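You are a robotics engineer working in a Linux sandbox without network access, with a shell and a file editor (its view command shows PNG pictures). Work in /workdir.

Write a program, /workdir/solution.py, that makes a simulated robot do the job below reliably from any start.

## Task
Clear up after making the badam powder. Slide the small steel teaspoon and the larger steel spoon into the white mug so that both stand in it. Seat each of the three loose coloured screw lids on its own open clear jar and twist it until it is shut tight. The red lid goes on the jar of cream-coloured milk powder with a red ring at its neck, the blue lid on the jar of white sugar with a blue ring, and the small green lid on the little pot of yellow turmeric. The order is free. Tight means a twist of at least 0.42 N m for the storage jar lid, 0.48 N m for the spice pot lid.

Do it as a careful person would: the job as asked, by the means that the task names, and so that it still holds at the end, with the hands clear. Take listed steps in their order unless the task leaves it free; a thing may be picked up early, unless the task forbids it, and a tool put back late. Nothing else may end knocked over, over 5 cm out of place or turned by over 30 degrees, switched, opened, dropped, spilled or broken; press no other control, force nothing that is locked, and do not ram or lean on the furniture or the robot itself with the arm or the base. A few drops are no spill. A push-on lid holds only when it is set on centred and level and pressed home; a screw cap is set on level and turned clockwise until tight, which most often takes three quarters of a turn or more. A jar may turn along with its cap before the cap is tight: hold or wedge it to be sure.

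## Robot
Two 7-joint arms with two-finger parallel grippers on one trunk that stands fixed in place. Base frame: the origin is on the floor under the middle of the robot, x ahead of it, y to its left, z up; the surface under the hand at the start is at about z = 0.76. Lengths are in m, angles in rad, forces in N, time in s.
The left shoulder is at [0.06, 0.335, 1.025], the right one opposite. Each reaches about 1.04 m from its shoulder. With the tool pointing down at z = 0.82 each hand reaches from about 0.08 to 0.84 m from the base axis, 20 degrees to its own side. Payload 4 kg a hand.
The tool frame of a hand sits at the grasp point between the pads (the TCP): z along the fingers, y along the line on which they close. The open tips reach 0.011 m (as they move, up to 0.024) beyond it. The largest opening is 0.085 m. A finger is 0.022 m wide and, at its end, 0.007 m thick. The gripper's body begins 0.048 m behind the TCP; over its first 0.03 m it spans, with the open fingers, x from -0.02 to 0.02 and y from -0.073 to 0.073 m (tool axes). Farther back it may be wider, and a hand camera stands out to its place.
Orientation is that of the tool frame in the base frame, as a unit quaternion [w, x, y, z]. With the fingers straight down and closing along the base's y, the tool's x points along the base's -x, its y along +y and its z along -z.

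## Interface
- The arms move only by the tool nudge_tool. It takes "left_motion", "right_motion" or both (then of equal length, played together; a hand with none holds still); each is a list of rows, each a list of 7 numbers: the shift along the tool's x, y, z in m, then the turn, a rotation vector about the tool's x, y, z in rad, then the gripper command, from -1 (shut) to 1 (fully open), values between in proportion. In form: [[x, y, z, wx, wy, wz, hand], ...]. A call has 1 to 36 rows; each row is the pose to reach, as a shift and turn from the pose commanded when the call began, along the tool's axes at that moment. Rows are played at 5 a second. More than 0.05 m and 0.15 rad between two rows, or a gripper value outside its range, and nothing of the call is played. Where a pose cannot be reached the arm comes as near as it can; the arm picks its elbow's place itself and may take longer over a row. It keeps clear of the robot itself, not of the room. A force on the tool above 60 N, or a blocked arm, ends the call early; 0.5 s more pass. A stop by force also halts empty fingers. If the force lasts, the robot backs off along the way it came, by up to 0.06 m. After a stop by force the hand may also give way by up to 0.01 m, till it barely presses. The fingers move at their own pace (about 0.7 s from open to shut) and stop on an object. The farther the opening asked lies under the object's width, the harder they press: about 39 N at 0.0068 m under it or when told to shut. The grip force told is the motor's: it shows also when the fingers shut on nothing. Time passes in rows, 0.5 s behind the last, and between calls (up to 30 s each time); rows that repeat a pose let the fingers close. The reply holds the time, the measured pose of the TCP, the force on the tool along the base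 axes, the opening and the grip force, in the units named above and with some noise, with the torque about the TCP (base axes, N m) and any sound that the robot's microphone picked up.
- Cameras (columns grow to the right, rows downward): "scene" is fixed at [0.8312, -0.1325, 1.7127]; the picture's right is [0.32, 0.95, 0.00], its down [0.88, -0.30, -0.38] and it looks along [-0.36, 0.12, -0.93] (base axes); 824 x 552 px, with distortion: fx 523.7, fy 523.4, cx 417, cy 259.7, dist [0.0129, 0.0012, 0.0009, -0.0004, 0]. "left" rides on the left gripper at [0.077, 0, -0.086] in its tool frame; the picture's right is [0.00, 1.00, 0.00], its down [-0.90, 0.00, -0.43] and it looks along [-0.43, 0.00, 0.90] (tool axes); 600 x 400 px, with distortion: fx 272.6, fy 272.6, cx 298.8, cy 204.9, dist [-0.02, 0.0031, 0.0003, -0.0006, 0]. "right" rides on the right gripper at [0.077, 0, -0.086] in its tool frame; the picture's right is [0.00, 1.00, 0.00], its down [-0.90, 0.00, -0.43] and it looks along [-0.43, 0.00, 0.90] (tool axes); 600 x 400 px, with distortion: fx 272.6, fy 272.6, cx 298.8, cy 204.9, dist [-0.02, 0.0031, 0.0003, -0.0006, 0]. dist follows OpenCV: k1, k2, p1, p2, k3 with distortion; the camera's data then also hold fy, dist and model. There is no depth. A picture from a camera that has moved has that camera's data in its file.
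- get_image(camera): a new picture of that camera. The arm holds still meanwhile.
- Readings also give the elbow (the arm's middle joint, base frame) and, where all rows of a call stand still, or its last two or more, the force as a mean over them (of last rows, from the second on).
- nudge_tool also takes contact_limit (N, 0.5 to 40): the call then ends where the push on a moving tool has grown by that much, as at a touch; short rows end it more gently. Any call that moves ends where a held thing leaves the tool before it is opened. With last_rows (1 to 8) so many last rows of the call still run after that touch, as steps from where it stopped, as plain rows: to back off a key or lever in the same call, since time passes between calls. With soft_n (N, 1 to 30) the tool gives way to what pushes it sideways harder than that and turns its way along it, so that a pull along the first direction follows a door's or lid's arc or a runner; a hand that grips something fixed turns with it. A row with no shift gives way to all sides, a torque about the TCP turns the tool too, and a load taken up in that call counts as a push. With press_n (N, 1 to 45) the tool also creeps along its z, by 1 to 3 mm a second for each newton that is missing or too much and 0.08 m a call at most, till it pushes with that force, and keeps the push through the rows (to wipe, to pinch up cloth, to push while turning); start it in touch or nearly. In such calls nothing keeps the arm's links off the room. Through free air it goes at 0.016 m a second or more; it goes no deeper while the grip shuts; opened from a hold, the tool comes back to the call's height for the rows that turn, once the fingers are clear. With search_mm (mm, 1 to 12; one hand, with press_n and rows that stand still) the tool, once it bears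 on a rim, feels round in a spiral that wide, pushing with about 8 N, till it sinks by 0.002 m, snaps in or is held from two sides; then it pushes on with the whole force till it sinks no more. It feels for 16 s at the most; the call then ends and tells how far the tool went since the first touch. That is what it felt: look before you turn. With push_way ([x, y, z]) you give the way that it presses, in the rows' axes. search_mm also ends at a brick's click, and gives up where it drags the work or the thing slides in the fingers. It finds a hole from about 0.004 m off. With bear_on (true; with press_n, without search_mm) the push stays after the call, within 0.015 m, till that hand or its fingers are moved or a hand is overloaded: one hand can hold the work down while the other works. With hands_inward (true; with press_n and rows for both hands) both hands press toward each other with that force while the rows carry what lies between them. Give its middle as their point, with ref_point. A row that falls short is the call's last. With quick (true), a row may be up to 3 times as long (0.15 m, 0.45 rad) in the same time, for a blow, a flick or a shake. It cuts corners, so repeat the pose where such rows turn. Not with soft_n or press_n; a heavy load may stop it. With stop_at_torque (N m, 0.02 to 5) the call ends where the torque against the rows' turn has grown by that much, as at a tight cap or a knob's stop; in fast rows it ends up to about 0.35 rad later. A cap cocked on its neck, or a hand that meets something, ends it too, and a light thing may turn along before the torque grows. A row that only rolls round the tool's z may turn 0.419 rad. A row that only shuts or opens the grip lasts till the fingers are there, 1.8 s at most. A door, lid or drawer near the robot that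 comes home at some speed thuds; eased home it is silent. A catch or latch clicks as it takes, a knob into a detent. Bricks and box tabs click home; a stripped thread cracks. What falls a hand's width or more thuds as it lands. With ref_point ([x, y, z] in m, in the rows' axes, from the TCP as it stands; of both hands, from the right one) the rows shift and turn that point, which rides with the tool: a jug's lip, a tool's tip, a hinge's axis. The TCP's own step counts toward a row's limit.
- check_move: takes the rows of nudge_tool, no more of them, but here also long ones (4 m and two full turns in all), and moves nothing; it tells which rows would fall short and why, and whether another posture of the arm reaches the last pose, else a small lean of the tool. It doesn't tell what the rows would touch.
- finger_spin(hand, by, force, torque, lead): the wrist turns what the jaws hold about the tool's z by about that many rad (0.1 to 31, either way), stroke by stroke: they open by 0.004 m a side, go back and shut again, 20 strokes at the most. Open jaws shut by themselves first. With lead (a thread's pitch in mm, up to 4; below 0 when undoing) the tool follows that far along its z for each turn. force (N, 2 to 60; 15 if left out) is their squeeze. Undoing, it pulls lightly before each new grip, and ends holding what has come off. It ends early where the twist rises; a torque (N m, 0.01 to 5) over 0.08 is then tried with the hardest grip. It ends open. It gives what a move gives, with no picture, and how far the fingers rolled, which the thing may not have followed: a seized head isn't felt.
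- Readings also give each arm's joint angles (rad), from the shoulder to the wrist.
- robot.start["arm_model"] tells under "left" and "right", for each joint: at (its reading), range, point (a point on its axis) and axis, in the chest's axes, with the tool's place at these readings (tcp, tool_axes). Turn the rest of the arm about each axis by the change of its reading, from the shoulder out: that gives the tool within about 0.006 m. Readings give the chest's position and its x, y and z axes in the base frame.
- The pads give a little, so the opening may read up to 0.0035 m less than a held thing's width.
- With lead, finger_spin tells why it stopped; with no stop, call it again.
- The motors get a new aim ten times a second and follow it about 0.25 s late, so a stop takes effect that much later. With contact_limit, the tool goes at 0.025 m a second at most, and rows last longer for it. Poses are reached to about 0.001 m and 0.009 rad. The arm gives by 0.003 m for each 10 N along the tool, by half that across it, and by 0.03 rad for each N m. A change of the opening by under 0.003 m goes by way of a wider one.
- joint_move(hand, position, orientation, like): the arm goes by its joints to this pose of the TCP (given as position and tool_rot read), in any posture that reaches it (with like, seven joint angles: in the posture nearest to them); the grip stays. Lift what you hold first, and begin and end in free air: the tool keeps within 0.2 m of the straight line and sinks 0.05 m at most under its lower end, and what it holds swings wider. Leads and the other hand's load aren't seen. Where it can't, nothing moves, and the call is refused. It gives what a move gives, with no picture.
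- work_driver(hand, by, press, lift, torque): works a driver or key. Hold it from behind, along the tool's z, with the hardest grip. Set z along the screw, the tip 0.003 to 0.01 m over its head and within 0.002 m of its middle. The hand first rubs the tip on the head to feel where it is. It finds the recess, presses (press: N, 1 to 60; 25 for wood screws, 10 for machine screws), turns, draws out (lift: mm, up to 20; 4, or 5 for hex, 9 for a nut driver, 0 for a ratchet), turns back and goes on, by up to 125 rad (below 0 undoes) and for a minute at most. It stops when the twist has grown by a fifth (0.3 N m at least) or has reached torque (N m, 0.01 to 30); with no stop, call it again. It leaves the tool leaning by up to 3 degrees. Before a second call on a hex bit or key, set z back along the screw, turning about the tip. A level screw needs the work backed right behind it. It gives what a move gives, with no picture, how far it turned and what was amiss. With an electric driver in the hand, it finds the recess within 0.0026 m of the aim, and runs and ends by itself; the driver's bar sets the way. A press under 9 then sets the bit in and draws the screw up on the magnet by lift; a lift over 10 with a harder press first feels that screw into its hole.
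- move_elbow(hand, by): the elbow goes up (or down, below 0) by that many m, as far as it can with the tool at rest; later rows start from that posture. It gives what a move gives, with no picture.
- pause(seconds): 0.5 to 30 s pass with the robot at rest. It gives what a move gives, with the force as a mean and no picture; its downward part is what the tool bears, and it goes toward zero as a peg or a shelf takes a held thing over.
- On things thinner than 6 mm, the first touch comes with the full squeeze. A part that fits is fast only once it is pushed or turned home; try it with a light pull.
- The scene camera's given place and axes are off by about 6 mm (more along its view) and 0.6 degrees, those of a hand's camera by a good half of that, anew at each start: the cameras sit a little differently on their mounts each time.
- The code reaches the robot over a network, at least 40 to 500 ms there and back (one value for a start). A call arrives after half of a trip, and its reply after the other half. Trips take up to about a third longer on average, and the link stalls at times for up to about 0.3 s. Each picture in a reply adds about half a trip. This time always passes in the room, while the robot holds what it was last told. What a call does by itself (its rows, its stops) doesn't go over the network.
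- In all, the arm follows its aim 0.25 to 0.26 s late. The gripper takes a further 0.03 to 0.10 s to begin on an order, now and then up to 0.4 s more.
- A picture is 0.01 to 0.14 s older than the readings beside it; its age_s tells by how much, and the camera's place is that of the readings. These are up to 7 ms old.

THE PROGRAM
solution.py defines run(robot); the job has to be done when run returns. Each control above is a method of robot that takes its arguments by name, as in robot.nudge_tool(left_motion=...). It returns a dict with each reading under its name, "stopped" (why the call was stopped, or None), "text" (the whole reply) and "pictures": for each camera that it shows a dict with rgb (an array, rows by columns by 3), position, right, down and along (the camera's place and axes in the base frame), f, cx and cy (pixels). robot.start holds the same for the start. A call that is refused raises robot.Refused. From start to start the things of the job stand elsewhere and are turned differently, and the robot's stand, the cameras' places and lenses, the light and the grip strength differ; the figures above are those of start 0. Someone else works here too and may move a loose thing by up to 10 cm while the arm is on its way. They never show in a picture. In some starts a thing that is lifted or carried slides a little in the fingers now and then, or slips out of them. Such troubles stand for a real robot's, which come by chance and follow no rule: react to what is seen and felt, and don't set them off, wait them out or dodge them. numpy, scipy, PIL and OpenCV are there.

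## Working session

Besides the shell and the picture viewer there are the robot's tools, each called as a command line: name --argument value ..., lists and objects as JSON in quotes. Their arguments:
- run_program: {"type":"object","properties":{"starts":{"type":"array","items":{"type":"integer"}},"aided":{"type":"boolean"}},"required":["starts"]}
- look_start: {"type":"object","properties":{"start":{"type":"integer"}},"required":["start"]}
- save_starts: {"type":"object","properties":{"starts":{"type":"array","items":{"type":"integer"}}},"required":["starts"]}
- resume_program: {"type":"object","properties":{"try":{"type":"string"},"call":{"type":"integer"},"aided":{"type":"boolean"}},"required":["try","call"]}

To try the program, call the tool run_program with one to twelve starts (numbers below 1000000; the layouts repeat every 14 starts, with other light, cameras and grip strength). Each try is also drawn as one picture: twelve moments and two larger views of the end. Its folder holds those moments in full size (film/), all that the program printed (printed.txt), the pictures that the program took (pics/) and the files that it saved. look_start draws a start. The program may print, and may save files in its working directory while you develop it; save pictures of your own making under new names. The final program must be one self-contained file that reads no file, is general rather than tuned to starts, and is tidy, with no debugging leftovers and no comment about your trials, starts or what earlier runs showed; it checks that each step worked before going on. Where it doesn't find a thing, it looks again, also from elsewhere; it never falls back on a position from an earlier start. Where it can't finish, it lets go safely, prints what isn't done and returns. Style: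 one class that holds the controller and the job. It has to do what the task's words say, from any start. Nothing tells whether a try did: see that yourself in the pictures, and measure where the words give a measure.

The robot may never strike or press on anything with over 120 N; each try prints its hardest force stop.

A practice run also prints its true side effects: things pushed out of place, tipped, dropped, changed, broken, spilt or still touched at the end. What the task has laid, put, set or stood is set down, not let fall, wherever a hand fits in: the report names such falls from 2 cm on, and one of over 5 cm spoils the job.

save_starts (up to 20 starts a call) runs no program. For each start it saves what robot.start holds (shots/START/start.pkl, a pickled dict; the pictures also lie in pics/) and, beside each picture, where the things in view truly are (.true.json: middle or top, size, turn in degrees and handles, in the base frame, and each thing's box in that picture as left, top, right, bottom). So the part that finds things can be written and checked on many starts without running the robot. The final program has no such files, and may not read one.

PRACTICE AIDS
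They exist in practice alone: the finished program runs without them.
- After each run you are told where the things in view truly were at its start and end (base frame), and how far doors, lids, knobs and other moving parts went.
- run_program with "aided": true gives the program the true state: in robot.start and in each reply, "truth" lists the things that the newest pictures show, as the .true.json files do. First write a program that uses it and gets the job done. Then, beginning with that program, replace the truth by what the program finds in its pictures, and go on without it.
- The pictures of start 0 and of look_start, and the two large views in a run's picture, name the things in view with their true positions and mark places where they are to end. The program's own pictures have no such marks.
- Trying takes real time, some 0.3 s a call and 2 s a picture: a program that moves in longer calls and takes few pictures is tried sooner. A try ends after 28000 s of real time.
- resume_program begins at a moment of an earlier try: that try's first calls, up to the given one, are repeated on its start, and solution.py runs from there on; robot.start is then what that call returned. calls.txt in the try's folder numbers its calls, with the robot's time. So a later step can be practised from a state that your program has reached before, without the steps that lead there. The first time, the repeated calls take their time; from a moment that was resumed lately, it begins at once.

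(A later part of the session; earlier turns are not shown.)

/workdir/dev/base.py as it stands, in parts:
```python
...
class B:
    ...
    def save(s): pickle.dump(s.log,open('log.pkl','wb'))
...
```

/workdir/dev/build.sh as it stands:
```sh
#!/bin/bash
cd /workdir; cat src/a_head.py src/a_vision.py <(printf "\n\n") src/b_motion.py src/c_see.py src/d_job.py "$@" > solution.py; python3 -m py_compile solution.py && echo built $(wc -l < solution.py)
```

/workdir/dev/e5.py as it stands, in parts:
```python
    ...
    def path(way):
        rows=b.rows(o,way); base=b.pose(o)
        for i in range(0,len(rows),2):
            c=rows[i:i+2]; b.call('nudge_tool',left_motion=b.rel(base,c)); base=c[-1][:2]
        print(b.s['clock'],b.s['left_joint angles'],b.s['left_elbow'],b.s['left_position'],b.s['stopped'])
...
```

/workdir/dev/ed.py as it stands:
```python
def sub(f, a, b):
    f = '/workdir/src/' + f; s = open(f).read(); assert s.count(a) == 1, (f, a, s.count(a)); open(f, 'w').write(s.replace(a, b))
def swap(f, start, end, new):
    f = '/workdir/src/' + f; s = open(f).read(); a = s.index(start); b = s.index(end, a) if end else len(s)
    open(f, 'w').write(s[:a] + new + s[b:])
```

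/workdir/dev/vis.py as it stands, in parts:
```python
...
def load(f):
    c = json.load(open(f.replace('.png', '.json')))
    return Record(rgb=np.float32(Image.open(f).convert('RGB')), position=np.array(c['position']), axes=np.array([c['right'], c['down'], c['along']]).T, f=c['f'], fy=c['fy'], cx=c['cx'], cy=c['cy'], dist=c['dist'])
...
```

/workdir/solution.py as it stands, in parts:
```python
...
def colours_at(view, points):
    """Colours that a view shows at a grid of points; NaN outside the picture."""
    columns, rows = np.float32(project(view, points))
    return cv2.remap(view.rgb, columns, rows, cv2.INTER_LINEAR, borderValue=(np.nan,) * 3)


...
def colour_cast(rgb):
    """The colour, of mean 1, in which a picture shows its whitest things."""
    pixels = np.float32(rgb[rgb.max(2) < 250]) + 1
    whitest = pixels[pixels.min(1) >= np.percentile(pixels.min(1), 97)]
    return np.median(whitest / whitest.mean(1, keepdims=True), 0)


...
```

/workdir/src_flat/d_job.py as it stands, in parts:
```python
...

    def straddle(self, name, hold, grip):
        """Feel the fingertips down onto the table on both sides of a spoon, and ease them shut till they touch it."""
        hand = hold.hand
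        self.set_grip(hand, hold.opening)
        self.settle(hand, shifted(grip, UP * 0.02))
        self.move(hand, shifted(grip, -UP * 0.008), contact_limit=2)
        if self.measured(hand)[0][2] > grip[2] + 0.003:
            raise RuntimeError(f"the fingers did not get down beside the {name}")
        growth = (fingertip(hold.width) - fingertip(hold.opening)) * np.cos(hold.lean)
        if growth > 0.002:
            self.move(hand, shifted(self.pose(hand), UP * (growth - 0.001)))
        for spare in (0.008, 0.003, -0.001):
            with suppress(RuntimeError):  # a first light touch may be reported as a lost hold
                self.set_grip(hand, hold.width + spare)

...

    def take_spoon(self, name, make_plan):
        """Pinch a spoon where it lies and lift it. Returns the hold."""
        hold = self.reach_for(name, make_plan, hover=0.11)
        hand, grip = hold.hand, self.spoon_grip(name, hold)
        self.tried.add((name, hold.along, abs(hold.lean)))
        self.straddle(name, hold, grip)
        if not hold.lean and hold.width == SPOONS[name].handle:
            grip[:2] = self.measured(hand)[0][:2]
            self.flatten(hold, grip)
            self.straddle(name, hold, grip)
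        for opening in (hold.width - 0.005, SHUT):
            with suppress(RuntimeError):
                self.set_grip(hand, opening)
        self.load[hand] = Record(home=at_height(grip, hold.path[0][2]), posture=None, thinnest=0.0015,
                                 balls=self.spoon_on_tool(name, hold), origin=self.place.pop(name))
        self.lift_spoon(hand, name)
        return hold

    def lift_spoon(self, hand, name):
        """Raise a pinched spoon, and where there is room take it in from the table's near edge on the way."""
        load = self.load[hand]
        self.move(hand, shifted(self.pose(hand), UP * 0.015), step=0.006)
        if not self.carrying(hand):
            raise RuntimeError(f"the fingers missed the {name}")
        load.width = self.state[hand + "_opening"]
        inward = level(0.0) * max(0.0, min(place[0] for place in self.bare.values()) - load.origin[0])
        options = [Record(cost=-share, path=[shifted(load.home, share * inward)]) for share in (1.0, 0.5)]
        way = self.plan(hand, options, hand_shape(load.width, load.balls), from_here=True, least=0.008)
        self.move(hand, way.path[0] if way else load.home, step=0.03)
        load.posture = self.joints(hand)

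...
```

```bash
cd /workdir/dev; python3 - <<'E'
from ed import *
old = open('/workdir/src_bak5/d_job.py').read()
a = old.index('    def take_spoon('); b = old.index('    def lift_spoon(')
swap('d_job.py', '    def straddle(', '    def lift_spoon(', old[a:b])
E
./build.sh; cd ..; awk 'length>120' solution.py | wc -l; python3 -m pyflakes solution.py 2>&1 | head; cp -r src src_bak6
```

```text
built 1532
0
python3.13: No module named pyflakes
```

run_program --starts '[200,201,202,203,204,205,206,207,208,209,210,211]'

```text
start 200: the program ran to its end; ended at 565 s after 265 calls; force stops 0; side effects: none; picture: runs/040_start200/film.png
truly, at the start (base frame, m): teaspoon middle [0.467, 0.057, 0.767], turned 133.0 degrees; mug top [0.94, 0.107, 0.767], turned 147.0 degrees; spoon middle [0.5, 0.15, 0.769], turned 0.0 degrees; storage jar middle [0.67, 0.0, 0.821], turned -90.0 degrees; storage jar middle [0.68, 0.2, 0.821], turned -90.0 degrees; spice pot middle [0.604, -0.156, 0.804], turned -129.0 degrees; storage jar lid middle [0.53, 0.3, 0.767], turned -90.0 degrees; storage jar lid middle [0.5, -0.12, 0.767], turned -90.0 degrees; spice pot lid middle [0.55, -0.27, 0.767], turned -90.0 degrees
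truly, at the end (base frame, m): teaspoon middle [0.955, 0.093, 0.83], turned 178.0 degrees; mug top [0.94, 0.107, 0.767], turned 147.0 degrees; spoon middle [0.97, 0.109, 0.845], turned 164.0 degrees; storage jar middle [0.667, 0.008, 0.821], turned -90.0 degrees; storage jar middle [0.682, 0.205, 0.821], turned -88.0 degrees; spice pot middle [0.605, -0.15, 0.804], turned -132.0 degrees
truly, parts that move: kitchen scale tare button slides from 0 (shut) to 2 (open) mm: -0 at the start, -0 to -0 on the way, -0 at the end; dial turns from 0 (shut) to 355 (open) degrees: 0 at the start, 0 to 0 on the way, 0 at the end; mixer speed dial turns from 0 (shut) to 120 (open) degrees: 0 at the start, 0 to 0 on the way, 0 at the end
The red lid is tight: it bore a twist of 0.67 N m.
The blue lid is tight: it bore a twist of 0.59 N m.
The green lid is tight: it bore a twist of 0.66 N m.

start 201: the program ran to its end; ended at 607 s after 286 calls; force stops 0; side effects: none; picture: runs/040_start201/film.png
truly, at the start (base frame, m): teaspoon middle [0.447, 0.034, 0.767], turned -179.0 degrees; mug top [0.93, 0.022, 0.767], turned -120.0 degrees; spoon middle [0.514, 0.182, 0.769], turned 176.0 degrees; storage jar middle [0.67, 0.0, 0.821], turned -90.0 degrees; storage jar middle [0.68, 0.2, 0.821], turned -90.0 degrees; spice pot middle [0.738, -0.188, 0.804], turned -9.0 degrees; storage jar lid middle [0.5, -0.12, 0.767], turned -90.0 degrees; spice pot lid middle [0.55, -0.27, 0.767], turned -90.0 degrees; storage jar lid middle [0.53, 0.3, 0.767], turned -90.0 degrees
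truly, at the end (base frame, m): teaspoon middle [0.949, 0.017, 0.828], turned -142.0 degrees; mug top [0.93, 0.022, 0.767], turned -120.0 degrees; spoon middle [0.956, 0.012, 0.843], turned 147.0 degrees; storage jar middle [0.666, 0.004, 0.821], turned -91.0 degrees; storage jar middle [0.681, 0.204, 0.821], turned -86.0 degrees; spice pot middle [0.739, -0.183, 0.804], turned -17.0 degrees
truly, parts that move: kitchen scale tare button slides from 0 (shut) to 2 (open) mm: -0 at the start, -0 to -0 on the way, -0 at the end; big grinder jar lid pin slides from 0 (shut) to 3 (open) mm: -0 at the start, -0 to -0 on the way, -0 at the end; mixer speed dial turns from 0 (shut) to 120 (open) degrees: 0 at the start, 0 to 0 on the way, 0 at the end; dial turns from 0 (shut) to 355 (open) degrees: 0 at the start, 0 to 0 on the way, 0 at the end
The red lid is tight: it bore a twist of 0.66 N m.
The blue lid is tight: it bore a twist of 0.57 N m.
The green lid is tight: it bore a twist of 0.66 N m.

start 202: the program ran to its end; ended at 558 s after 271 calls; force stops 0; side effects: none; picture: runs/040_start202/film.png
truly, at the start (base frame, m): teaspoon middle [0.414, 0.022, 0.767], turned 117.0 degrees; mug top [0.927, 0.244, 0.767], turned -78.0 degrees; spoon middle [0.383, 0.276, 0.769], turned 81.0 degrees; storage jar middle [0.62, 0.0, 0.821], turned -90.0 degrees; storage jar middle [0.63, 0.2, 0.821], turned -90.0 degrees; spice pot middle [0.558, -0.171, 0.804], turned 162.0 degrees; storage jar lid middle [0.45, -0.12, 0.767], turned -90.0 degrees; spice pot lid middle [0.5, -0.27, 0.767], turned -90.0 degrees; storage jar lid middle [0.48, 0.3, 0.767], turned -90.0 degrees; big grinder jar lid middle [0.671, -0.346, 0.78], turned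 -70.0 degrees
truly, at the end (base frame, m): teaspoon middle [0.944, 0.232, 0.83], turned -170.0 degrees; mug top [0.927, 0.244, 0.767], turned -78.0 degrees; spoon middle [0.956, 0.247, 0.844], turned 171.0 degrees; storage jar middle [0.613, 0.01, 0.821], turned -99.0 degrees; storage jar middle [0.629, 0.202, 0.821], turned -86.0 degrees; spice pot middle [0.561, -0.165, 0.804], turned 160.0 degrees; storage jar lid middle [0.629, 0.202, 0.879], turned 16.0 degrees; spice pot lid middle [0.561, -0.165, 0.844], turned 12.0 degrees; dial middle [0.67, -0.525, 0.808], turned to 0.0 degrees (shut 0.0, open 355.0)
truly, parts that move: dial turns from 0 (shut) to 355 (open) degrees: 0 at the start, 0 to 0 on the way, 0 at the end; kitchen scale tare button slides from 0 (shut) to 2 (open) mm: -0 at the start, -0 to -0 on the way, -0 at the end; mixer speed dial turns from 0 (shut) to 120 (open) degrees: 0 at the start, 0 to 0 on the way, 0 at the end; mixer pulse button slides from 0 (shut) to 4 (open) mm: -0 at the start, -0 to -0 on the way, -0 at the end; mixer motor coupler turns from 0 (shut) to 360 (open) degrees: -0 at the start, -0 to -0 on the way, -0 at the end
The red lid is tight: it bore a twist of 0.54 N m.
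The blue lid is tight: it bore a twist of 0.58 N m.
The green lid is tight: it bore a twist of 0.63 N m.

start 203: the program ran to its end; ended at 601 s after 286 calls; force stops 0; side effects: none; picture: runs/040_start203/film.png
truly, at the start (base frame, m): teaspoon middle [0.469, 0.084, 0.767], turned 106.0 degrees; mug top [0.906, 0.189, 0.767], turned 154.0 degrees; spoon middle [0.5, 0.2, 0.769], turned 0.0 degrees; storage jar middle [0.67, 0.05, 0.821], turned -90.0 degrees; storage jar middle [0.68, 0.25, 0.821], turned -90.0 degrees; spice pot middle [0.662, -0.135, 0.804], turned 25.0 degrees; storage jar lid middle [0.53, 0.35, 0.767], turned -90.0 degrees; storage jar lid middle [0.5, -0.07, 0.767], turned -90.0 degrees; spice pot lid middle [0.55, -0.22, 0.767], turned -90.0 degrees
truly, at the end (base frame, m): teaspoon middle [0.917, 0.175, 0.827], turned 180.0 degrees; mug top [0.906, 0.189, 0.767], turned 154.0 degrees; spoon middle [0.941, 0.189, 0.849], turned 165.0 degrees; storage jar middle [0.672, 0.054, 0.821], turned -92.0 degrees; storage jar middle [0.679, 0.25, 0.821], turned -90.0 degrees; spice pot middle [0.663, -0.128, 0.804], turned 24.0 degrees
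truly, parts that move: kitchen scale tare button slides from 0 (shut) to 2 (open) mm: -0 at the start, -0 to -0 on the way, -0 at the end; dial turns from 0 (shut) to 355 (open) degrees: 0 at the start, 0 to 0 on the way, 0 at the end; mixer speed dial turns from 0 (shut) to 120 (open) degrees: 0 at the start, 0 to 0 on the way, 0 at the end; mixer pulse button slides from 0 (shut) to 4 (open) mm: -0 at the start, -0 to -0 on the way, -0 at the end
The red lid is tight: it bore a twist of 0.57 N m.
The blue lid is tight: it bore a twist of 0.57 N m.
Setback: the fingers missed the spoon.
The green lid is tight: it bore a twist of 0.63 N m.

start 204: the program ran to its end; ended at 546 s after 277 calls; force stops 0; side effects: none; picture: runs/040_start204/film.png
truly, at the start (base frame, m): teaspoon middle [0.414, 0.218, 0.767], turned -175.0 degrees; mug top [0.838, 0.169, 0.767], turned 152.0 degrees; spoon middle [0.385, 0.051, 0.769], turned -49.0 degrees; storage jar middle [0.62, 0.0, 0.821], turned -90.0 degrees; storage jar middle [0.63, 0.2, 0.821], turned -90.0 degrees; spice pot middle [0.559, -0.173, 0.804], turned 162.0 degrees; storage jar lid middle [0.48, 0.3, 0.767], turned -90.0 degrees; storage jar lid middle [0.45, -0.12, 0.767], turned -90.0 degrees; spice pot lid middle [0.5, -0.27, 0.767], turned -90.0 degrees; big grinder jar lid middle [0.671, -0.346, 0.78], turned -70.0 degrees; mug middle [0.822, 0.177, 0.807], turned 152.0 degrees
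truly, at the end (base frame, m): teaspoon middle [0.849, 0.154, 0.828], turned 178.0 degrees; mug top [0.838, 0.169, 0.767], turned 152.0 degrees; spoon middle [0.861, 0.193, 0.848], turned -149.0 degrees; storage jar middle [0.619, 0.006, 0.821], turned -89.0 degrees; storage jar middle [0.628, 0.202, 0.821], turned -85.0 degrees; spice pot middle [0.563, -0.169, 0.804], turned 159.0 degrees; spice pot lid middle [0.563, -0.169, 0.844], turned 10.0 degrees; storage jar lid middle [0.628, 0.202, 0.879], turned 15.0 degrees
truly, parts that move: dial turns from 0 (shut) to 355 (open) degrees: 0 at the start, 0 to 0 on the way, 0 at the end; kitchen scale tare button slides from 0 (shut) to 2 (open) mm: -0 at the start, -0 to -0 on the way, -0 at the end; mixer speed dial turns from 0 (shut) to 120 (open) degrees: 0 at the start, 0 to 0 on the way, 0 at the end
The red lid is tight: it bore a twist of 0.57 N m.
The blue lid is tight: it bore a twist of 0.57 N m.
The green lid is tight: it bore a twist of 0.64 N m.

start 205: the program ran to its end; ended at 540 s after 274 calls; force stops 0; side effects: none; picture: runs/040_start205/film.png
truly, at the start (base frame, m): teaspoon middle [0.534, -0.008, 0.767], turned -75.0 degrees; mug top [0.809, 0.028, 0.767], turned -121.0 degrees; spoon middle [0.524, 0.139, 0.769], turned -21.0 degrees; storage jar middle [0.67, -0.05, 0.821], turned -90.0 degrees; storage jar middle [0.68, 0.15, 0.821], turned -90.0 degrees; spice pot middle [0.725, -0.226, 0.804], turned -126.0 degrees; storage jar lid middle [0.53, 0.25, 0.767], turned -90.0 degrees; storage jar lid middle [0.5, -0.17, 0.767], turned -90.0 degrees; spice pot lid middle [0.55, -0.32, 0.767], turned -90.0 degrees
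truly, at the end (base frame, m): teaspoon middle [0.816, 0.01, 0.827], turned 165.0 degrees; mug top [0.809, 0.028, 0.767], turned -121.0 degrees; spoon middle [0.835, 0.047, 0.847], turned -158.0 degrees; storage jar middle [0.667, -0.04, 0.821], turned -92.0 degrees; storage jar middle [0.679, 0.157, 0.821], turned -91.0 degrees; spice pot middle [0.727, -0.22, 0.804], turned -128.0 degrees
truly, parts that move: dial turns from 0 (shut) to 355 (open) degrees: 0 at the start, 0 to 0 on the way, 0 at the end; mixer speed dial turns from 0 (shut) to 120 (open) degrees: 0 at the start, 0 to 0 on the way, 0 at the end; kitchen scale tare button slides from 0 (shut) to 2 (open) mm: -0 at the start, -0 to -0 on the way, -0 at the end; mixer pulse button slides from 0 (shut) to 4 (open) mm: -0 at the start, -0 to -0 on the way, -0 at the end
The red lid is tight: it bore a twist of 0.57 N m.
The blue lid is tight: it bore a twist of 0.61 N m.
The green lid is tight: it bore a twist of 0.70 N m.

start 206: the program ran to its end; ended at 588 s after 280 calls; force stops 0; side effects: none; picture: runs/040_start206/film.png
truly, at the start (base frame, m): teaspoon middle [0.516, 0.042, 0.767], turned -16.0 degrees; mug top [0.914, 0.176, 0.767], turned 131.0 degrees; spoon middle [0.461, 0.149, 0.769], turned 6.0 degrees; storage jar middle [0.67, 0.05, 0.821], turned -90.0 degrees; storage jar middle [0.68, 0.25, 0.821], turned -90.0 degrees; spice pot middle [0.723, -0.146, 0.804], turned 101.0 degrees; storage jar lid middle [0.53, 0.35, 0.767], turned -90.0 degrees; spice pot lid middle [0.55, -0.22, 0.767], turned -90.0 degrees; storage jar lid middle [0.5, -0.07, 0.767], turned -90.0 degrees; big grinder jar lid middle [0.721, -0.296, 0.78], turned -70.0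 degrees
truly, at the end (base frame, m): teaspoon middle [0.928, 0.161, 0.829], turned -176.0 degrees; mug top [0.914, 0.176, 0.767], turned 131.0 degrees; spoon middle [0.943, 0.178, 0.844], turned 166.0 degrees; storage jar middle [0.665, 0.052, 0.821], turned -88.0 degrees; storage jar middle [0.678, 0.253, 0.821], turned -88.0 degrees; spice pot middle [0.725, -0.138, 0.804], turned 99.0 degrees
truly, parts that move: kitchen scale tare button slides from 0 (shut) to 2 (open) mm: -0 at the start, -0 to -0 on the way, -0 at the end; dial turns from 0 (shut) to 355 (open) degrees: 0 at the start, 0 to 0 on the way, 0 at the end; mixer speed dial turns from 0 (shut) to 120 (open) degrees: 0 at the start, 0 to 0 on the way, 0 at the end; mixer pulse button slides from 0 (shut) to 4 (open) mm: -0 at the start, -0 to -0 on the way, -0 at the end; mixer motor coupler turns from 0 (shut) to 360 (open) degrees: -0 at the start, -0 to -0 on the way, -0 at the end
The red lid is tight: it bore a twist of 0.61 N m.
The blue lid is tight: it bore a twist of 0.57 N m.
The green lid is tight: it bore a twist of 0.65 N m.

start 207: the program ran to its end; ended at 658 s after 290 calls; force stops 0; side effects: none; picture: runs/040_start207/film.png
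truly, at the start (base frame, m): teaspoon middle [0.414, 0.007, 0.767], turned 23.0 degrees; mug top [0.735, 0.179, 0.767], turned -75.0 degrees; spoon middle [0.411, 0.103, 0.769], turned 176.0 degrees; storage jar middle [0.62, 0.0, 0.821], turned -90.0 degrees; storage jar middle [0.63, 0.2, 0.821], turned -90.0 degrees; spice pot middle [0.678, -0.183, 0.804], turned -56.0 degrees; storage jar lid middle [0.48, 0.3, 0.767], turned -90.0 degrees; spice pot lid middle [0.5, -0.27, 0.767], turned -90.0 degrees; storage jar lid middle [0.45, -0.12, 0.767], turned -90.0 degrees; big grinder jar lid middle [0.671, -0.346, 0.78], turned -70.0 degrees; mug middle [0.74, 0.162, 0.807], turned -75.0 degrees; dial middle [0.67, -0.525, 0.808], turned to 0.0 degrees (shut 0.0, open 355.0); kitchen timer middle [0.67, -0.525, 0.777], turned -100.0 degrees
truly, at the end (base frame, m): teaspoon middle [0.751, 0.193, 0.829], turned -87.0 degrees; mug top [0.735, 0.179, 0.767], turned -75.0 degrees; spoon middle [0.755, 0.196, 0.843], turned -144.0 degrees; storage jar middle [0.622, 0.002, 0.821], turned -91.0 degrees; storage jar middle [0.631, 0.202, 0.821], turned -85.0 degrees; spice pot middle [0.683, -0.174, 0.804], turned -59.0 degrees; storage jar lid middle [0.631, 0.202, 0.879], turned 15.0 degrees; dial middle [0.67, -0.525, 0.808], turned to 0.0 degrees (shut 0.0, open 355.0)
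truly, parts that move: dial turns from 0 (shut) to 355 (open) degrees: 0 at the start, 0 to 0 on the way, 0 at the end; kitchen scale tare button slides from 0 (shut) to 2 (open) mm: -0 at the start, -0 to -0 on the way, -0 at the end; mixer speed dial turns from 0 (shut) to 120 (open) degrees: 0 at the start, 0 to 0 on the way, 0 at the end; mixer pulse button slides from 0 (shut) to 4 (open) mm: -0 at the start, -0 to -0 on the way, -0 at the end
The red lid is tight: it bore a twist of 0.61 N m.
The blue lid is tight: it bore a twist of 0.59 N m.
Setback: the fingers missed the teaspoon.
The green lid is tight: it bore a twist of 0.65 N m.

start 208: the program ran to its end; ended at 683 s after 362 calls; force stops 0; side effects: none; picture: runs/040_start208/film.png
truly, at the start (base frame, m): teaspoon middle [0.552, 0.059, 0.767], turned 89.0 degrees; mug top [0.899, 0.042, 0.767], turned 16.0 degrees; spoon middle [0.529, 0.171, 0.769], turned 2.0 degrees; storage jar middle [0.72, 0.05, 0.821], turned -90.0 degrees; storage jar middle [0.73, 0.25, 0.821], turned -90.0 degrees; spice pot middle [0.784, -0.147, 0.804], turned -2.0 degrees; storage jar lid middle [0.58, 0.35, 0.767], turned -90.0 degrees; storage jar lid middle [0.55, -0.07, 0.767], turned -90.0 degrees; spice pot lid middle [0.6, -0.22, 0.767], turned -90.0 degrees
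truly, at the end (base frame, m): teaspoon middle [0.913, 0.04, 0.827], turned -154.0 degrees; mug top [0.898, 0.044, 0.767], turned 15.0 degrees; spoon middle [0.926, 0.037, 0.847], turned 144.0 degrees; storage jar middle [0.723, 0.049, 0.821], turned -89.0 degrees; storage jar middle [0.726, 0.253, 0.821], turned -85.0 degrees; spice pot middle [0.789, -0.144, 0.804], turned -16.0 degrees
truly, parts that move: kitchen scale tare button slides from 0 (shut) to 2 (open) mm: -0 at the start, -0 to -0 on the way, -0 at the end; dial turns from 0 (shut) to 355 (open) degrees: 0 at the start, 0 to 0 on the way, 0 at the end; mixer speed dial turns from 0 (shut) to 120 (open) degrees: 0 at the start, 0 to 0 on the way, 0 at the end; mixer pulse button slides from 0 (shut) to 4 (open) mm: -0 at the start, -0 to -0 on the way, -0 at the end
The red lid is tight: it bore a twist of 0.67 N m.
The blue lid is tight: it bore a twist of 0.59 N m.
Setback: the fingers missed the spoon.
Setback: the fingers missed the spoon.
Setback: the left hand stopped short: stopped in row 3 (left hand): the held thing left the tool; the commanded pose is now the measured one.
The green lid is tight: it bore a twist of 0.63 N m.

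start 209: the program ran to its end; ended at 714 s after 353 calls; force stops 0; side effects: none; picture: runs/040_start209/film.png
truly, at the start (base frame, m): teaspoon middle [0.429, -0.019, 0.767], turned -60.0 degrees; mug top [0.981, 0.165, 0.767], turned 144.0 degrees; spoon middle [0.453, 0.14, 0.769], turned -168.0 degrees; storage jar middle [0.67, -0.05, 0.821], turned -90.0 degrees; storage jar middle [0.68, 0.15, 0.821], turned -90.0 degrees; spice pot middle [0.745, -0.233, 0.804], turned -127.0 degrees; spice pot lid middle [0.55, -0.32, 0.767], turned -90.0 degrees; storage jar lid middle [0.5, -0.17, 0.767], turned -90.0 degrees; storage jar lid middle [0.53, 0.25, 0.767], turned -90.0 degrees; big grinder jar lid middle [0.721, -0.396, 0.78], turned -70.0 degrees
truly, at the end (base frame, m): teaspoon middle [0.999, 0.152, 0.831], turned 179.0 degrees; spoon middle [1.011, 0.168, 0.845], turned 166.0 degrees; storage jar middle [0.665, -0.04, 0.821], turned -89.0 degrees; storage jar middle [0.681, 0.153, 0.821], turned -94.0 degrees; spice pot middle [0.748, -0.225, 0.804], turned -133.0 degrees
truly, parts that move: kitchen scale tare button slides from 0 (shut) to 2 (open) mm: -0 at the start, -0 to -0 on the way, -0 at the end; dial turns from 0 (shut) to 355 (open) degrees: 0 at the start, 0 to 0 on the way, 0 at the end; mixer speed dial turns from 0 (shut) to 120 (open) degrees: 0 at the start, 0 to 0 on the way, 0 at the end; mixer pulse button slides from 0 (shut) to 4 (open) mm: -0 at the start, -0 to -0 on the way, -0 at the end
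The red lid is tight: it bore a twist of 0.55 N m.
The blue lid is tight: it bore a twist of 0.57 N m.
Setback: the fingers missed the teaspoon.
Setback: the left hand stopped short: stopped in row 7 (left hand): the held thing left the tool; the commanded pose is now the measured one.
The green lid is tight: it bore a twist of 0.64 N m.

start 210: the program ran to its end; ended at 607 s after 308 calls; force stops 0; side effects: none; picture: runs/040_start210/film.png
truly, at the start (base frame, m): teaspoon middle [0.587, -0.018, 0.767], turned -84.0 degrees; mug top [0.878, 0.071, 0.767], turned 170.0 degrees; spoon middle [0.484, 0.117, 0.769], turned -168.0 degrees; storage jar middle [0.67, 0.0, 0.821], turned -90.0 degrees; storage jar middle [0.68, 0.2, 0.821], turned -90.0 degrees; spice pot middle [0.645, -0.185, 0.804], turned 155.0 degrees; storage jar lid middle [0.5, -0.12, 0.767], turned -90.0 degrees; spice pot lid middle [0.55, -0.27, 0.767], turned -90.0 degrees; storage jar lid middle [0.53, 0.3, 0.767], turned -90.0 degrees
truly, at the end (base frame, m): teaspoon middle [0.891, 0.06, 0.827], turned -164.0 degrees; mug top [0.878, 0.071, 0.767], turned 170.0 degrees; spoon middle [0.903, 0.07, 0.848], turned 156.0 degrees; storage jar middle [0.664, 0.007, 0.821], turned -88.0 degrees; storage jar middle [0.679, 0.206, 0.821], turned -87.0 degrees; spice pot middle [0.649, -0.178, 0.804], turned 151.0 degrees
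truly, parts that move: kitchen scale tare button slides from 0 (shut) to 2 (open) mm: -0 at the start, -0 to -0 on the way, -0 at the end; mixer speed dial turns from 0 (shut) to 120 (open) degrees: 0 at the start, 0 to 0 on the way, 0 at the end; dial turns from 0 (shut) to 355 (open) degrees: 0 at the start, 0 to 0 on the way, 0 at the end
The red lid is tight: it bore a twist of 0.57 N m.
The blue lid is tight: it bore a twist of 0.62 N m.
Setback: the fingers missed the teaspoon.
The green lid is tight: it bore a twist of 0.69 N m.

start 211: the program ran to its end; ended at 693 s after 315 calls; force stops 0; side effects: none; picture: runs/040_start211/film.png
truly, at the start (base frame, m): teaspoon middle [0.476, -0.055, 0.767], turned 87.0 degrees; mug top [0.859, 0.166, 0.767], turned 19.0 degrees; spoon middle [0.481, 0.276, 0.769], turned 79.0 degrees; storage jar middle [0.72, 0.05, 0.821], turned -90.0 degrees; storage jar middle [0.73, 0.25, 0.821], turned -90.0 degrees; spice pot middle [0.689, -0.115, 0.804], turned 107.0 degrees; storage jar lid middle [0.58, 0.35, 0.767], turned -90.0 degrees; storage jar lid middle [0.55, -0.07, 0.767], turned -90.0 degrees; spice pot lid middle [0.6, -0.22, 0.767], turned -90.0 degrees
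truly, at the end (base frame, m): teaspoon middle [0.87, 0.153, 0.827], turned -177.0 degrees; mug top [0.859, 0.166, 0.767], turned 19.0 degrees; spoon middle [0.888, 0.175, 0.846], turned 177.0 degrees; storage jar middle [0.721, 0.053, 0.821], turned -89.0 degrees; storage jar middle [0.726, 0.253, 0.821], turned -85.0 degrees; spice pot middle [0.692, -0.108, 0.804], turned 98.0 degrees
truly, parts that move: kitchen scale tare button slides from 0 (shut) to 2 (open) mm: -0 at the start, -0 to -0 on the way, -0 at the end; dial turns from 0 (shut) to 355 (open) degrees: 0 at the start, 0 to 0 on the way, 0 at the end; mixer speed dial turns from 0 (shut) to 120 (open) degrees: 0 at the start, 0 to 0 on the way, 0 at the end; mixer pulse button slides from 0 (shut) to 4 (open) mm: -0 at the start, -0 to -0 on the way, -0 at the end
The red lid is tight: it bore a twist of 0.59 N m.
The blue lid is tight: it bore a twist of 0.60 N m.
Setback: the left arm stopped on its way: stopped (left hand): the held thing left the tool; the commanded pose is now the measured one.
The green lid is tight: it bore a twist of 0.64 N m.
```

```bash
cd /workdir; ls runs | tail -14; ls runs/040_start208 runs/040_start208/film; cat runs/040_start208/printed.txt; md5sum solution.py; wc -l solution.py
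```

```text
038_start135
039_start136
040_start200
040_start201
040_start202
040_start203
040_start204
040_start205
040_start206
040_start207
040_start208
040_start209
040_start210
040_start211
runs/040_start208:
calls.txt
film
film.png
pics
printed.txt
solution.py

runs/040_start208/film:
00_0s.png
01_46s.png
02_83s.png
03_144s.png
04_200s.png
05_277s.png
06_360s.png
07_415s.png
08_485s.png
09_602s.png
10_654s.png
11_683s.png
The red lid is tight: it bore a twist of 0.67 N m.
The blue lid is tight: it bore a twist of 0.59 N m.
Setback: the fingers missed the spoon.
Setback: the fingers missed the spoon.
Setback: the left hand stopped short: stopped in row 3 (left hand): the held thing left the tool; the commanded pose is now the measured one.
The green lid is tight: it bore a twist of 0.63 N m.
32db191f2da155b2805e777ba8888840  solution.py
1532 solution.py
```

View /workdir/runs/040_start208/film.png

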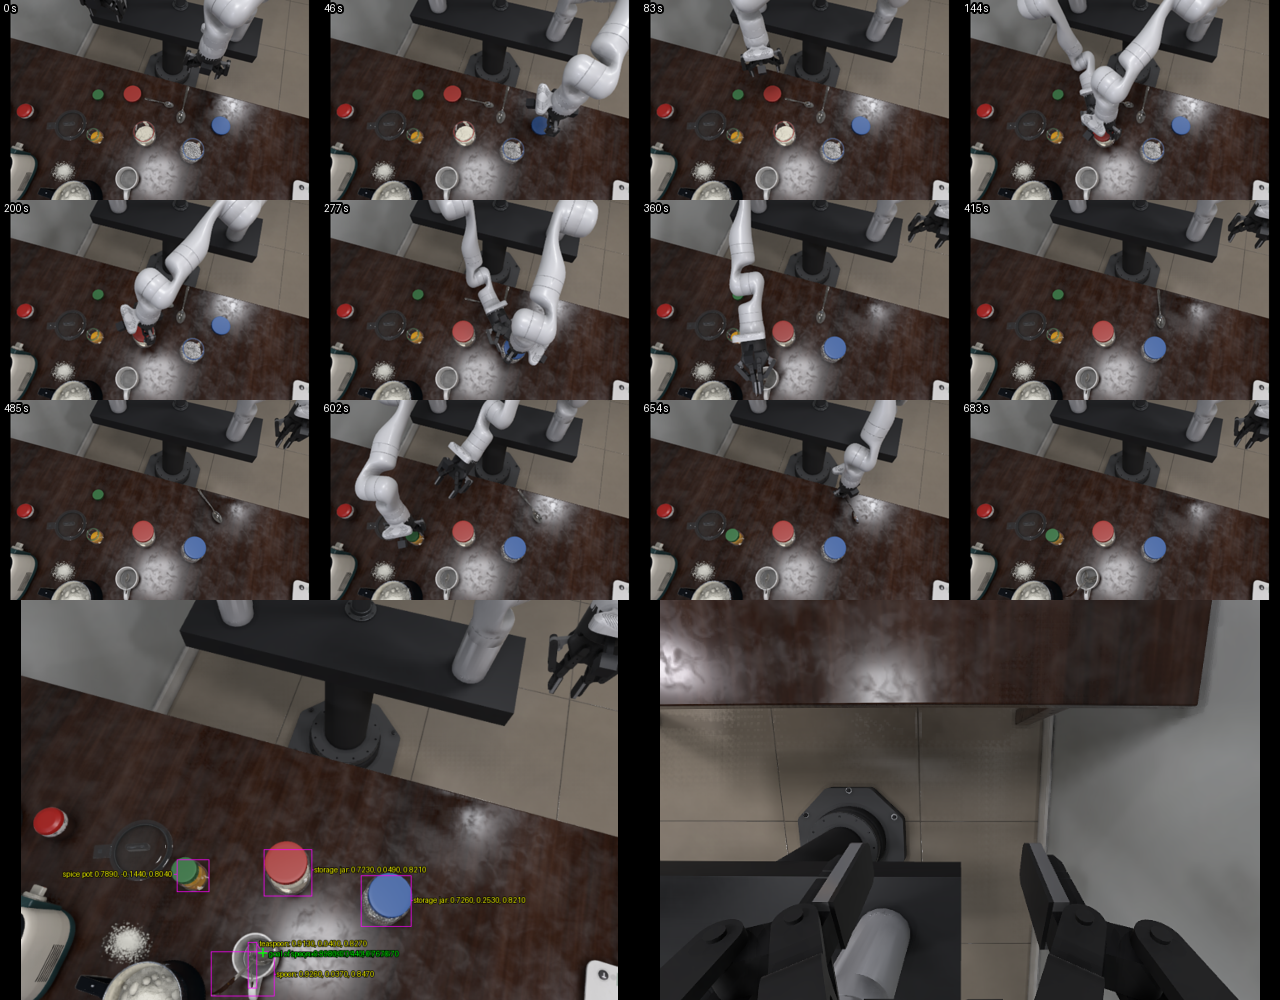

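```bash
cd /workdir; ls runs/040_start208/pics | tail -5; python3 - <<'E'
import glob, json, numpy as np
from PIL import Image, ImageDraw
tiles=[]
for d in sorted(glob.glob('runs/040_start*')):
    f=sorted(glob.glob(d+'/pics/*scene.png'))[-1]
    im=Image.open(f).convert('RGB').crop((170,250,620,552)).resize((450,302))
    ImageDraw.Draw(im).text((3,3),d[-3:]+' '+f.split('/')[-1],fill=(255,255,0)); tiles.append(im)
W=Image.new('RGB',(450*4,302*3))
for i,t in enumerate(tiles): W.paste(t,(450*(i%4),302*(i//4)))
W.save('/tmp/ends040.png')
E
head -c 1500 runs/040_start208/calls.txt; wc -l runs/040_start208/calls.txt
```

```text
394_left.png
402_scene.json
402_scene.png
403_scene.json
403_scene.png
1 6.1 s joint_move
2 12.1 s joint_move
3 12.2 s get_image
4 31.3 s joint_move
5 32.9 s nudge_tool
6 33.0 s get_image
7 35.3 s nudge_tool
8 35.4 s get_image
9 39.3 s nudge_tool
10 39.3 s get_image
11 43.2 s nudge_tool
12 43.3 s get_image
13 45.6 s nudge_tool
14 45.7 s get_image
15 49.1 s joint_move
16 53.1 s joint_move
17 54.7 s nudge_tool
18 54.8 s get_image
19 57.1 s nudge_tool
20 57.2 s get_image
21 61.1 s nudge_tool
22 61.2 s get_image
23 65.0 s nudge_tool
24 65.1 s get_image
25 67.4 s nudge_tool
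26 67.5 s get_image
27 73.6 s joint_move
28 73.8 s get_image
29 83.1 s joint_move
30 84.5 s nudge_tool
31 84.5 s get_image
32 86.2 s nudge_tool
33 86.3 s get_image
34 86.5 s get_image
35 87.9 s nudge_tool
36 89.3 s nudge_tool
37 90.8 s nudge_tool
38 92.8 s nudge_tool
39 95.0 s nudge_tool
40 95.1 s get_image
41 95.3 s get_image
42 97.0 s nudge_tool
43 98.2 s nudge_tool
44 102.5 s nudge_tool
45 103.8 s nudge_tool
46 105.3 s nudge_tool
47 105.4 s get_image
48 111.7 s joint_move
49 113.9 s nudge_tool
50 115.3 s nudge_tool
51 117.2 s nudge_tool
52 118.6 s nudge_tool
53 119.8 s nudge_tool
54 122.9 s nudge_tool
55 125.3 s nudge_tool
56 126.9 s nudge_tool
57 128.3 s nudge_tool
58 129.3 s nudge_tool
59 134.1 s nudge_tool
60 134.2 s get_image
61 135.5 s nudge_tool
62 136.7 s nudge_tool
63 138.1 s nudge_tool
64 139.6 s nudge_tool
65 141.2 s nudge_tool
66 143.9 s nudge_tool
67 146.3 s nudge_tool
68 147.9 s nudge_tool
69 149.1 s nudge_tool
70 151.0 s nudge_tool
71 151.9 s nudge_tool
72 156.7 s362 runs/040_start208/calls.txt
```

View /tmp/ends040.png

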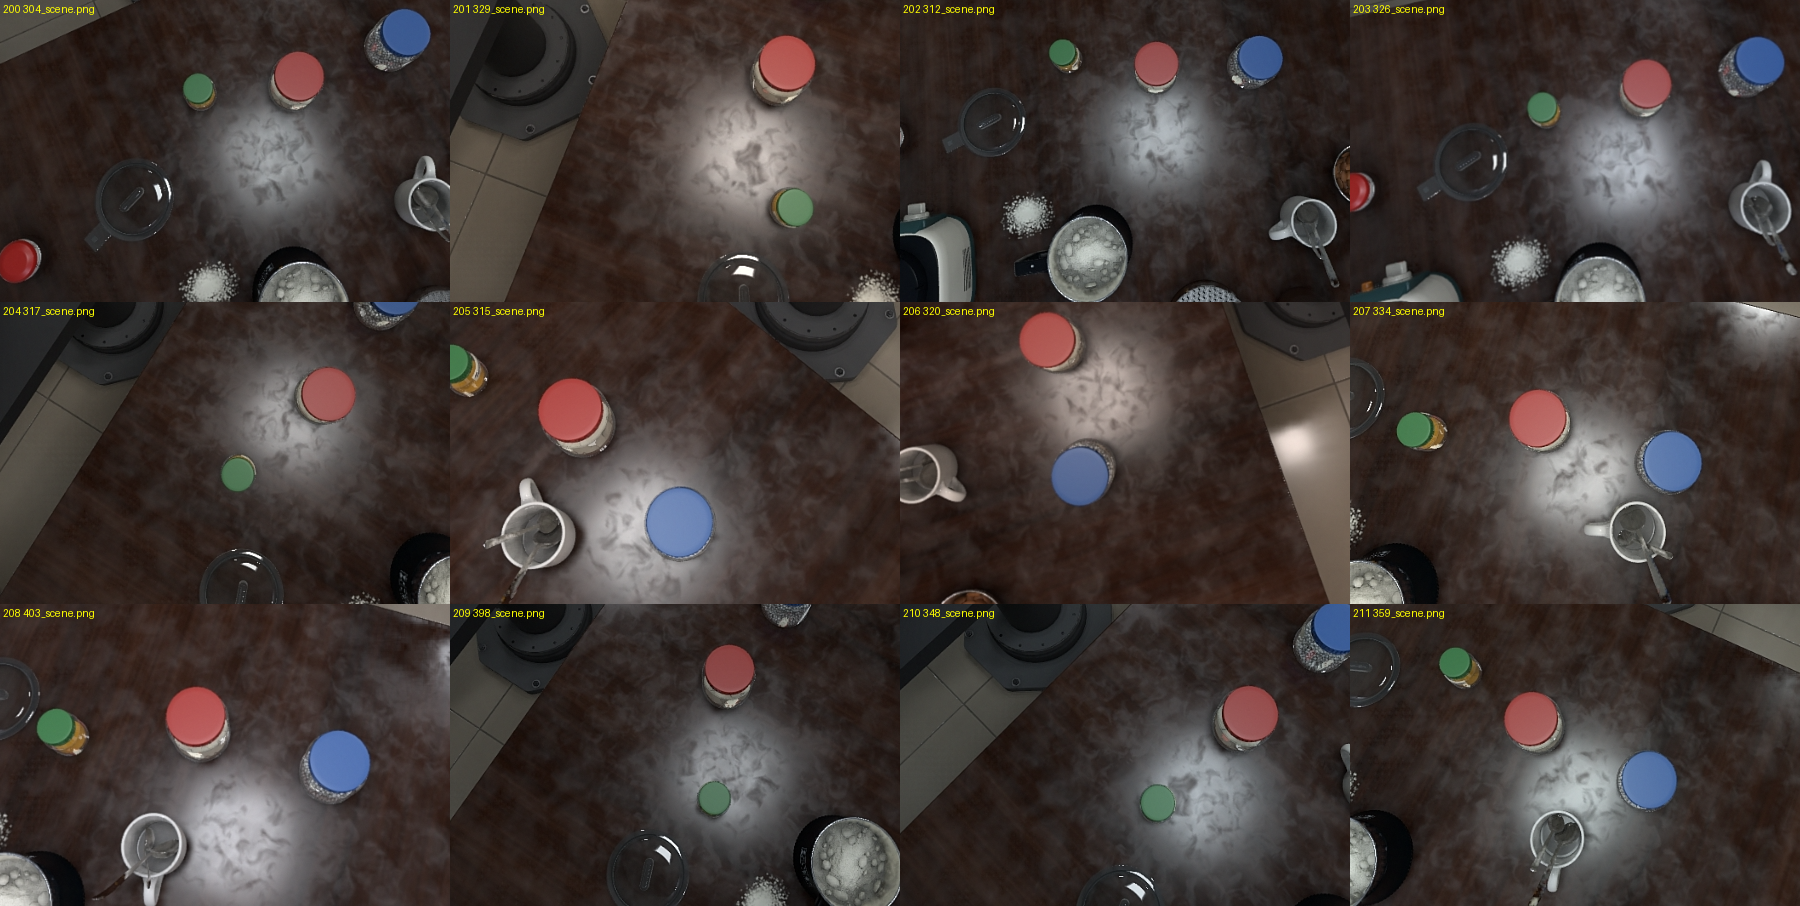

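```bash
cd /workdir; cat > dev/ends.py <<'E'
"""Crops of the last scene picture round the three jars and the mug. usage: ends.py RUN"""
import glob, json, sys, numpy as np
from PIL import Image, ImageDraw
sys.path.insert(0, '/workdir')
import importlib.util
spec = importlib.util.spec_from_file_location('s', sorted(glob.glob(f'/workdir/runs/{sys.argv[1]}_start*'))[0] + '/solution.py'); s = importlib.util.module_from_spec(spec); spec.loader.exec_module(s)
rows = []
for d in sorted(glob.glob(f'/workdir/runs/{sys.argv[1]}_start*')):
    f = sorted(glob.glob(d + '/pics/*scene.png'))[-1]; j = json.load(open(f[:-3] + 'json'))
    rgb = np.array(Image.open(f).convert('RGB'))
    v = s.Record(rgb=np.float32(rgb / s.colour_cast(rgb)), position=np.array(j['position']), axes=np.array([j[a] for a in ('right', 'down', 'along')]).T, f=j['f'], fy=j.get('fy', j['f']), cx=j['cx'], cy=j['cy'], dist=j.get('dist', np.zeros(5)))
    # top view of the work area at the height of the lids
    xs, ys = np.arange(0.45, 1.12, 0.0015), np.arange(-0.3, 0.37, 0.0015)
    g = np.stack(np.meshgrid(xs, ys, [0.86], indexing='ij'), -1)[:, :, 0]
    im = Image.fromarray(np.uint8(np.clip(np.nan_to_num(s.colours_at(v, g)) * 1.15, 0, 255)))
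    ImageDraw.Draw(im).text((3, 3), d.split('start')[-1], fill=(255, 255, 0)); rows.append(im)
w, h = rows[0].size
W = Image.new('RGB', (w * 4, h * ((len(rows) + 3) // 4)))
for i, t in enumerate(rows): W.paste(t, (w * (i % 4), h * (i // 4)))
W.save('/tmp/ends.png')
E
python3 dev/ends.py 040
```

```text
(no output)
```

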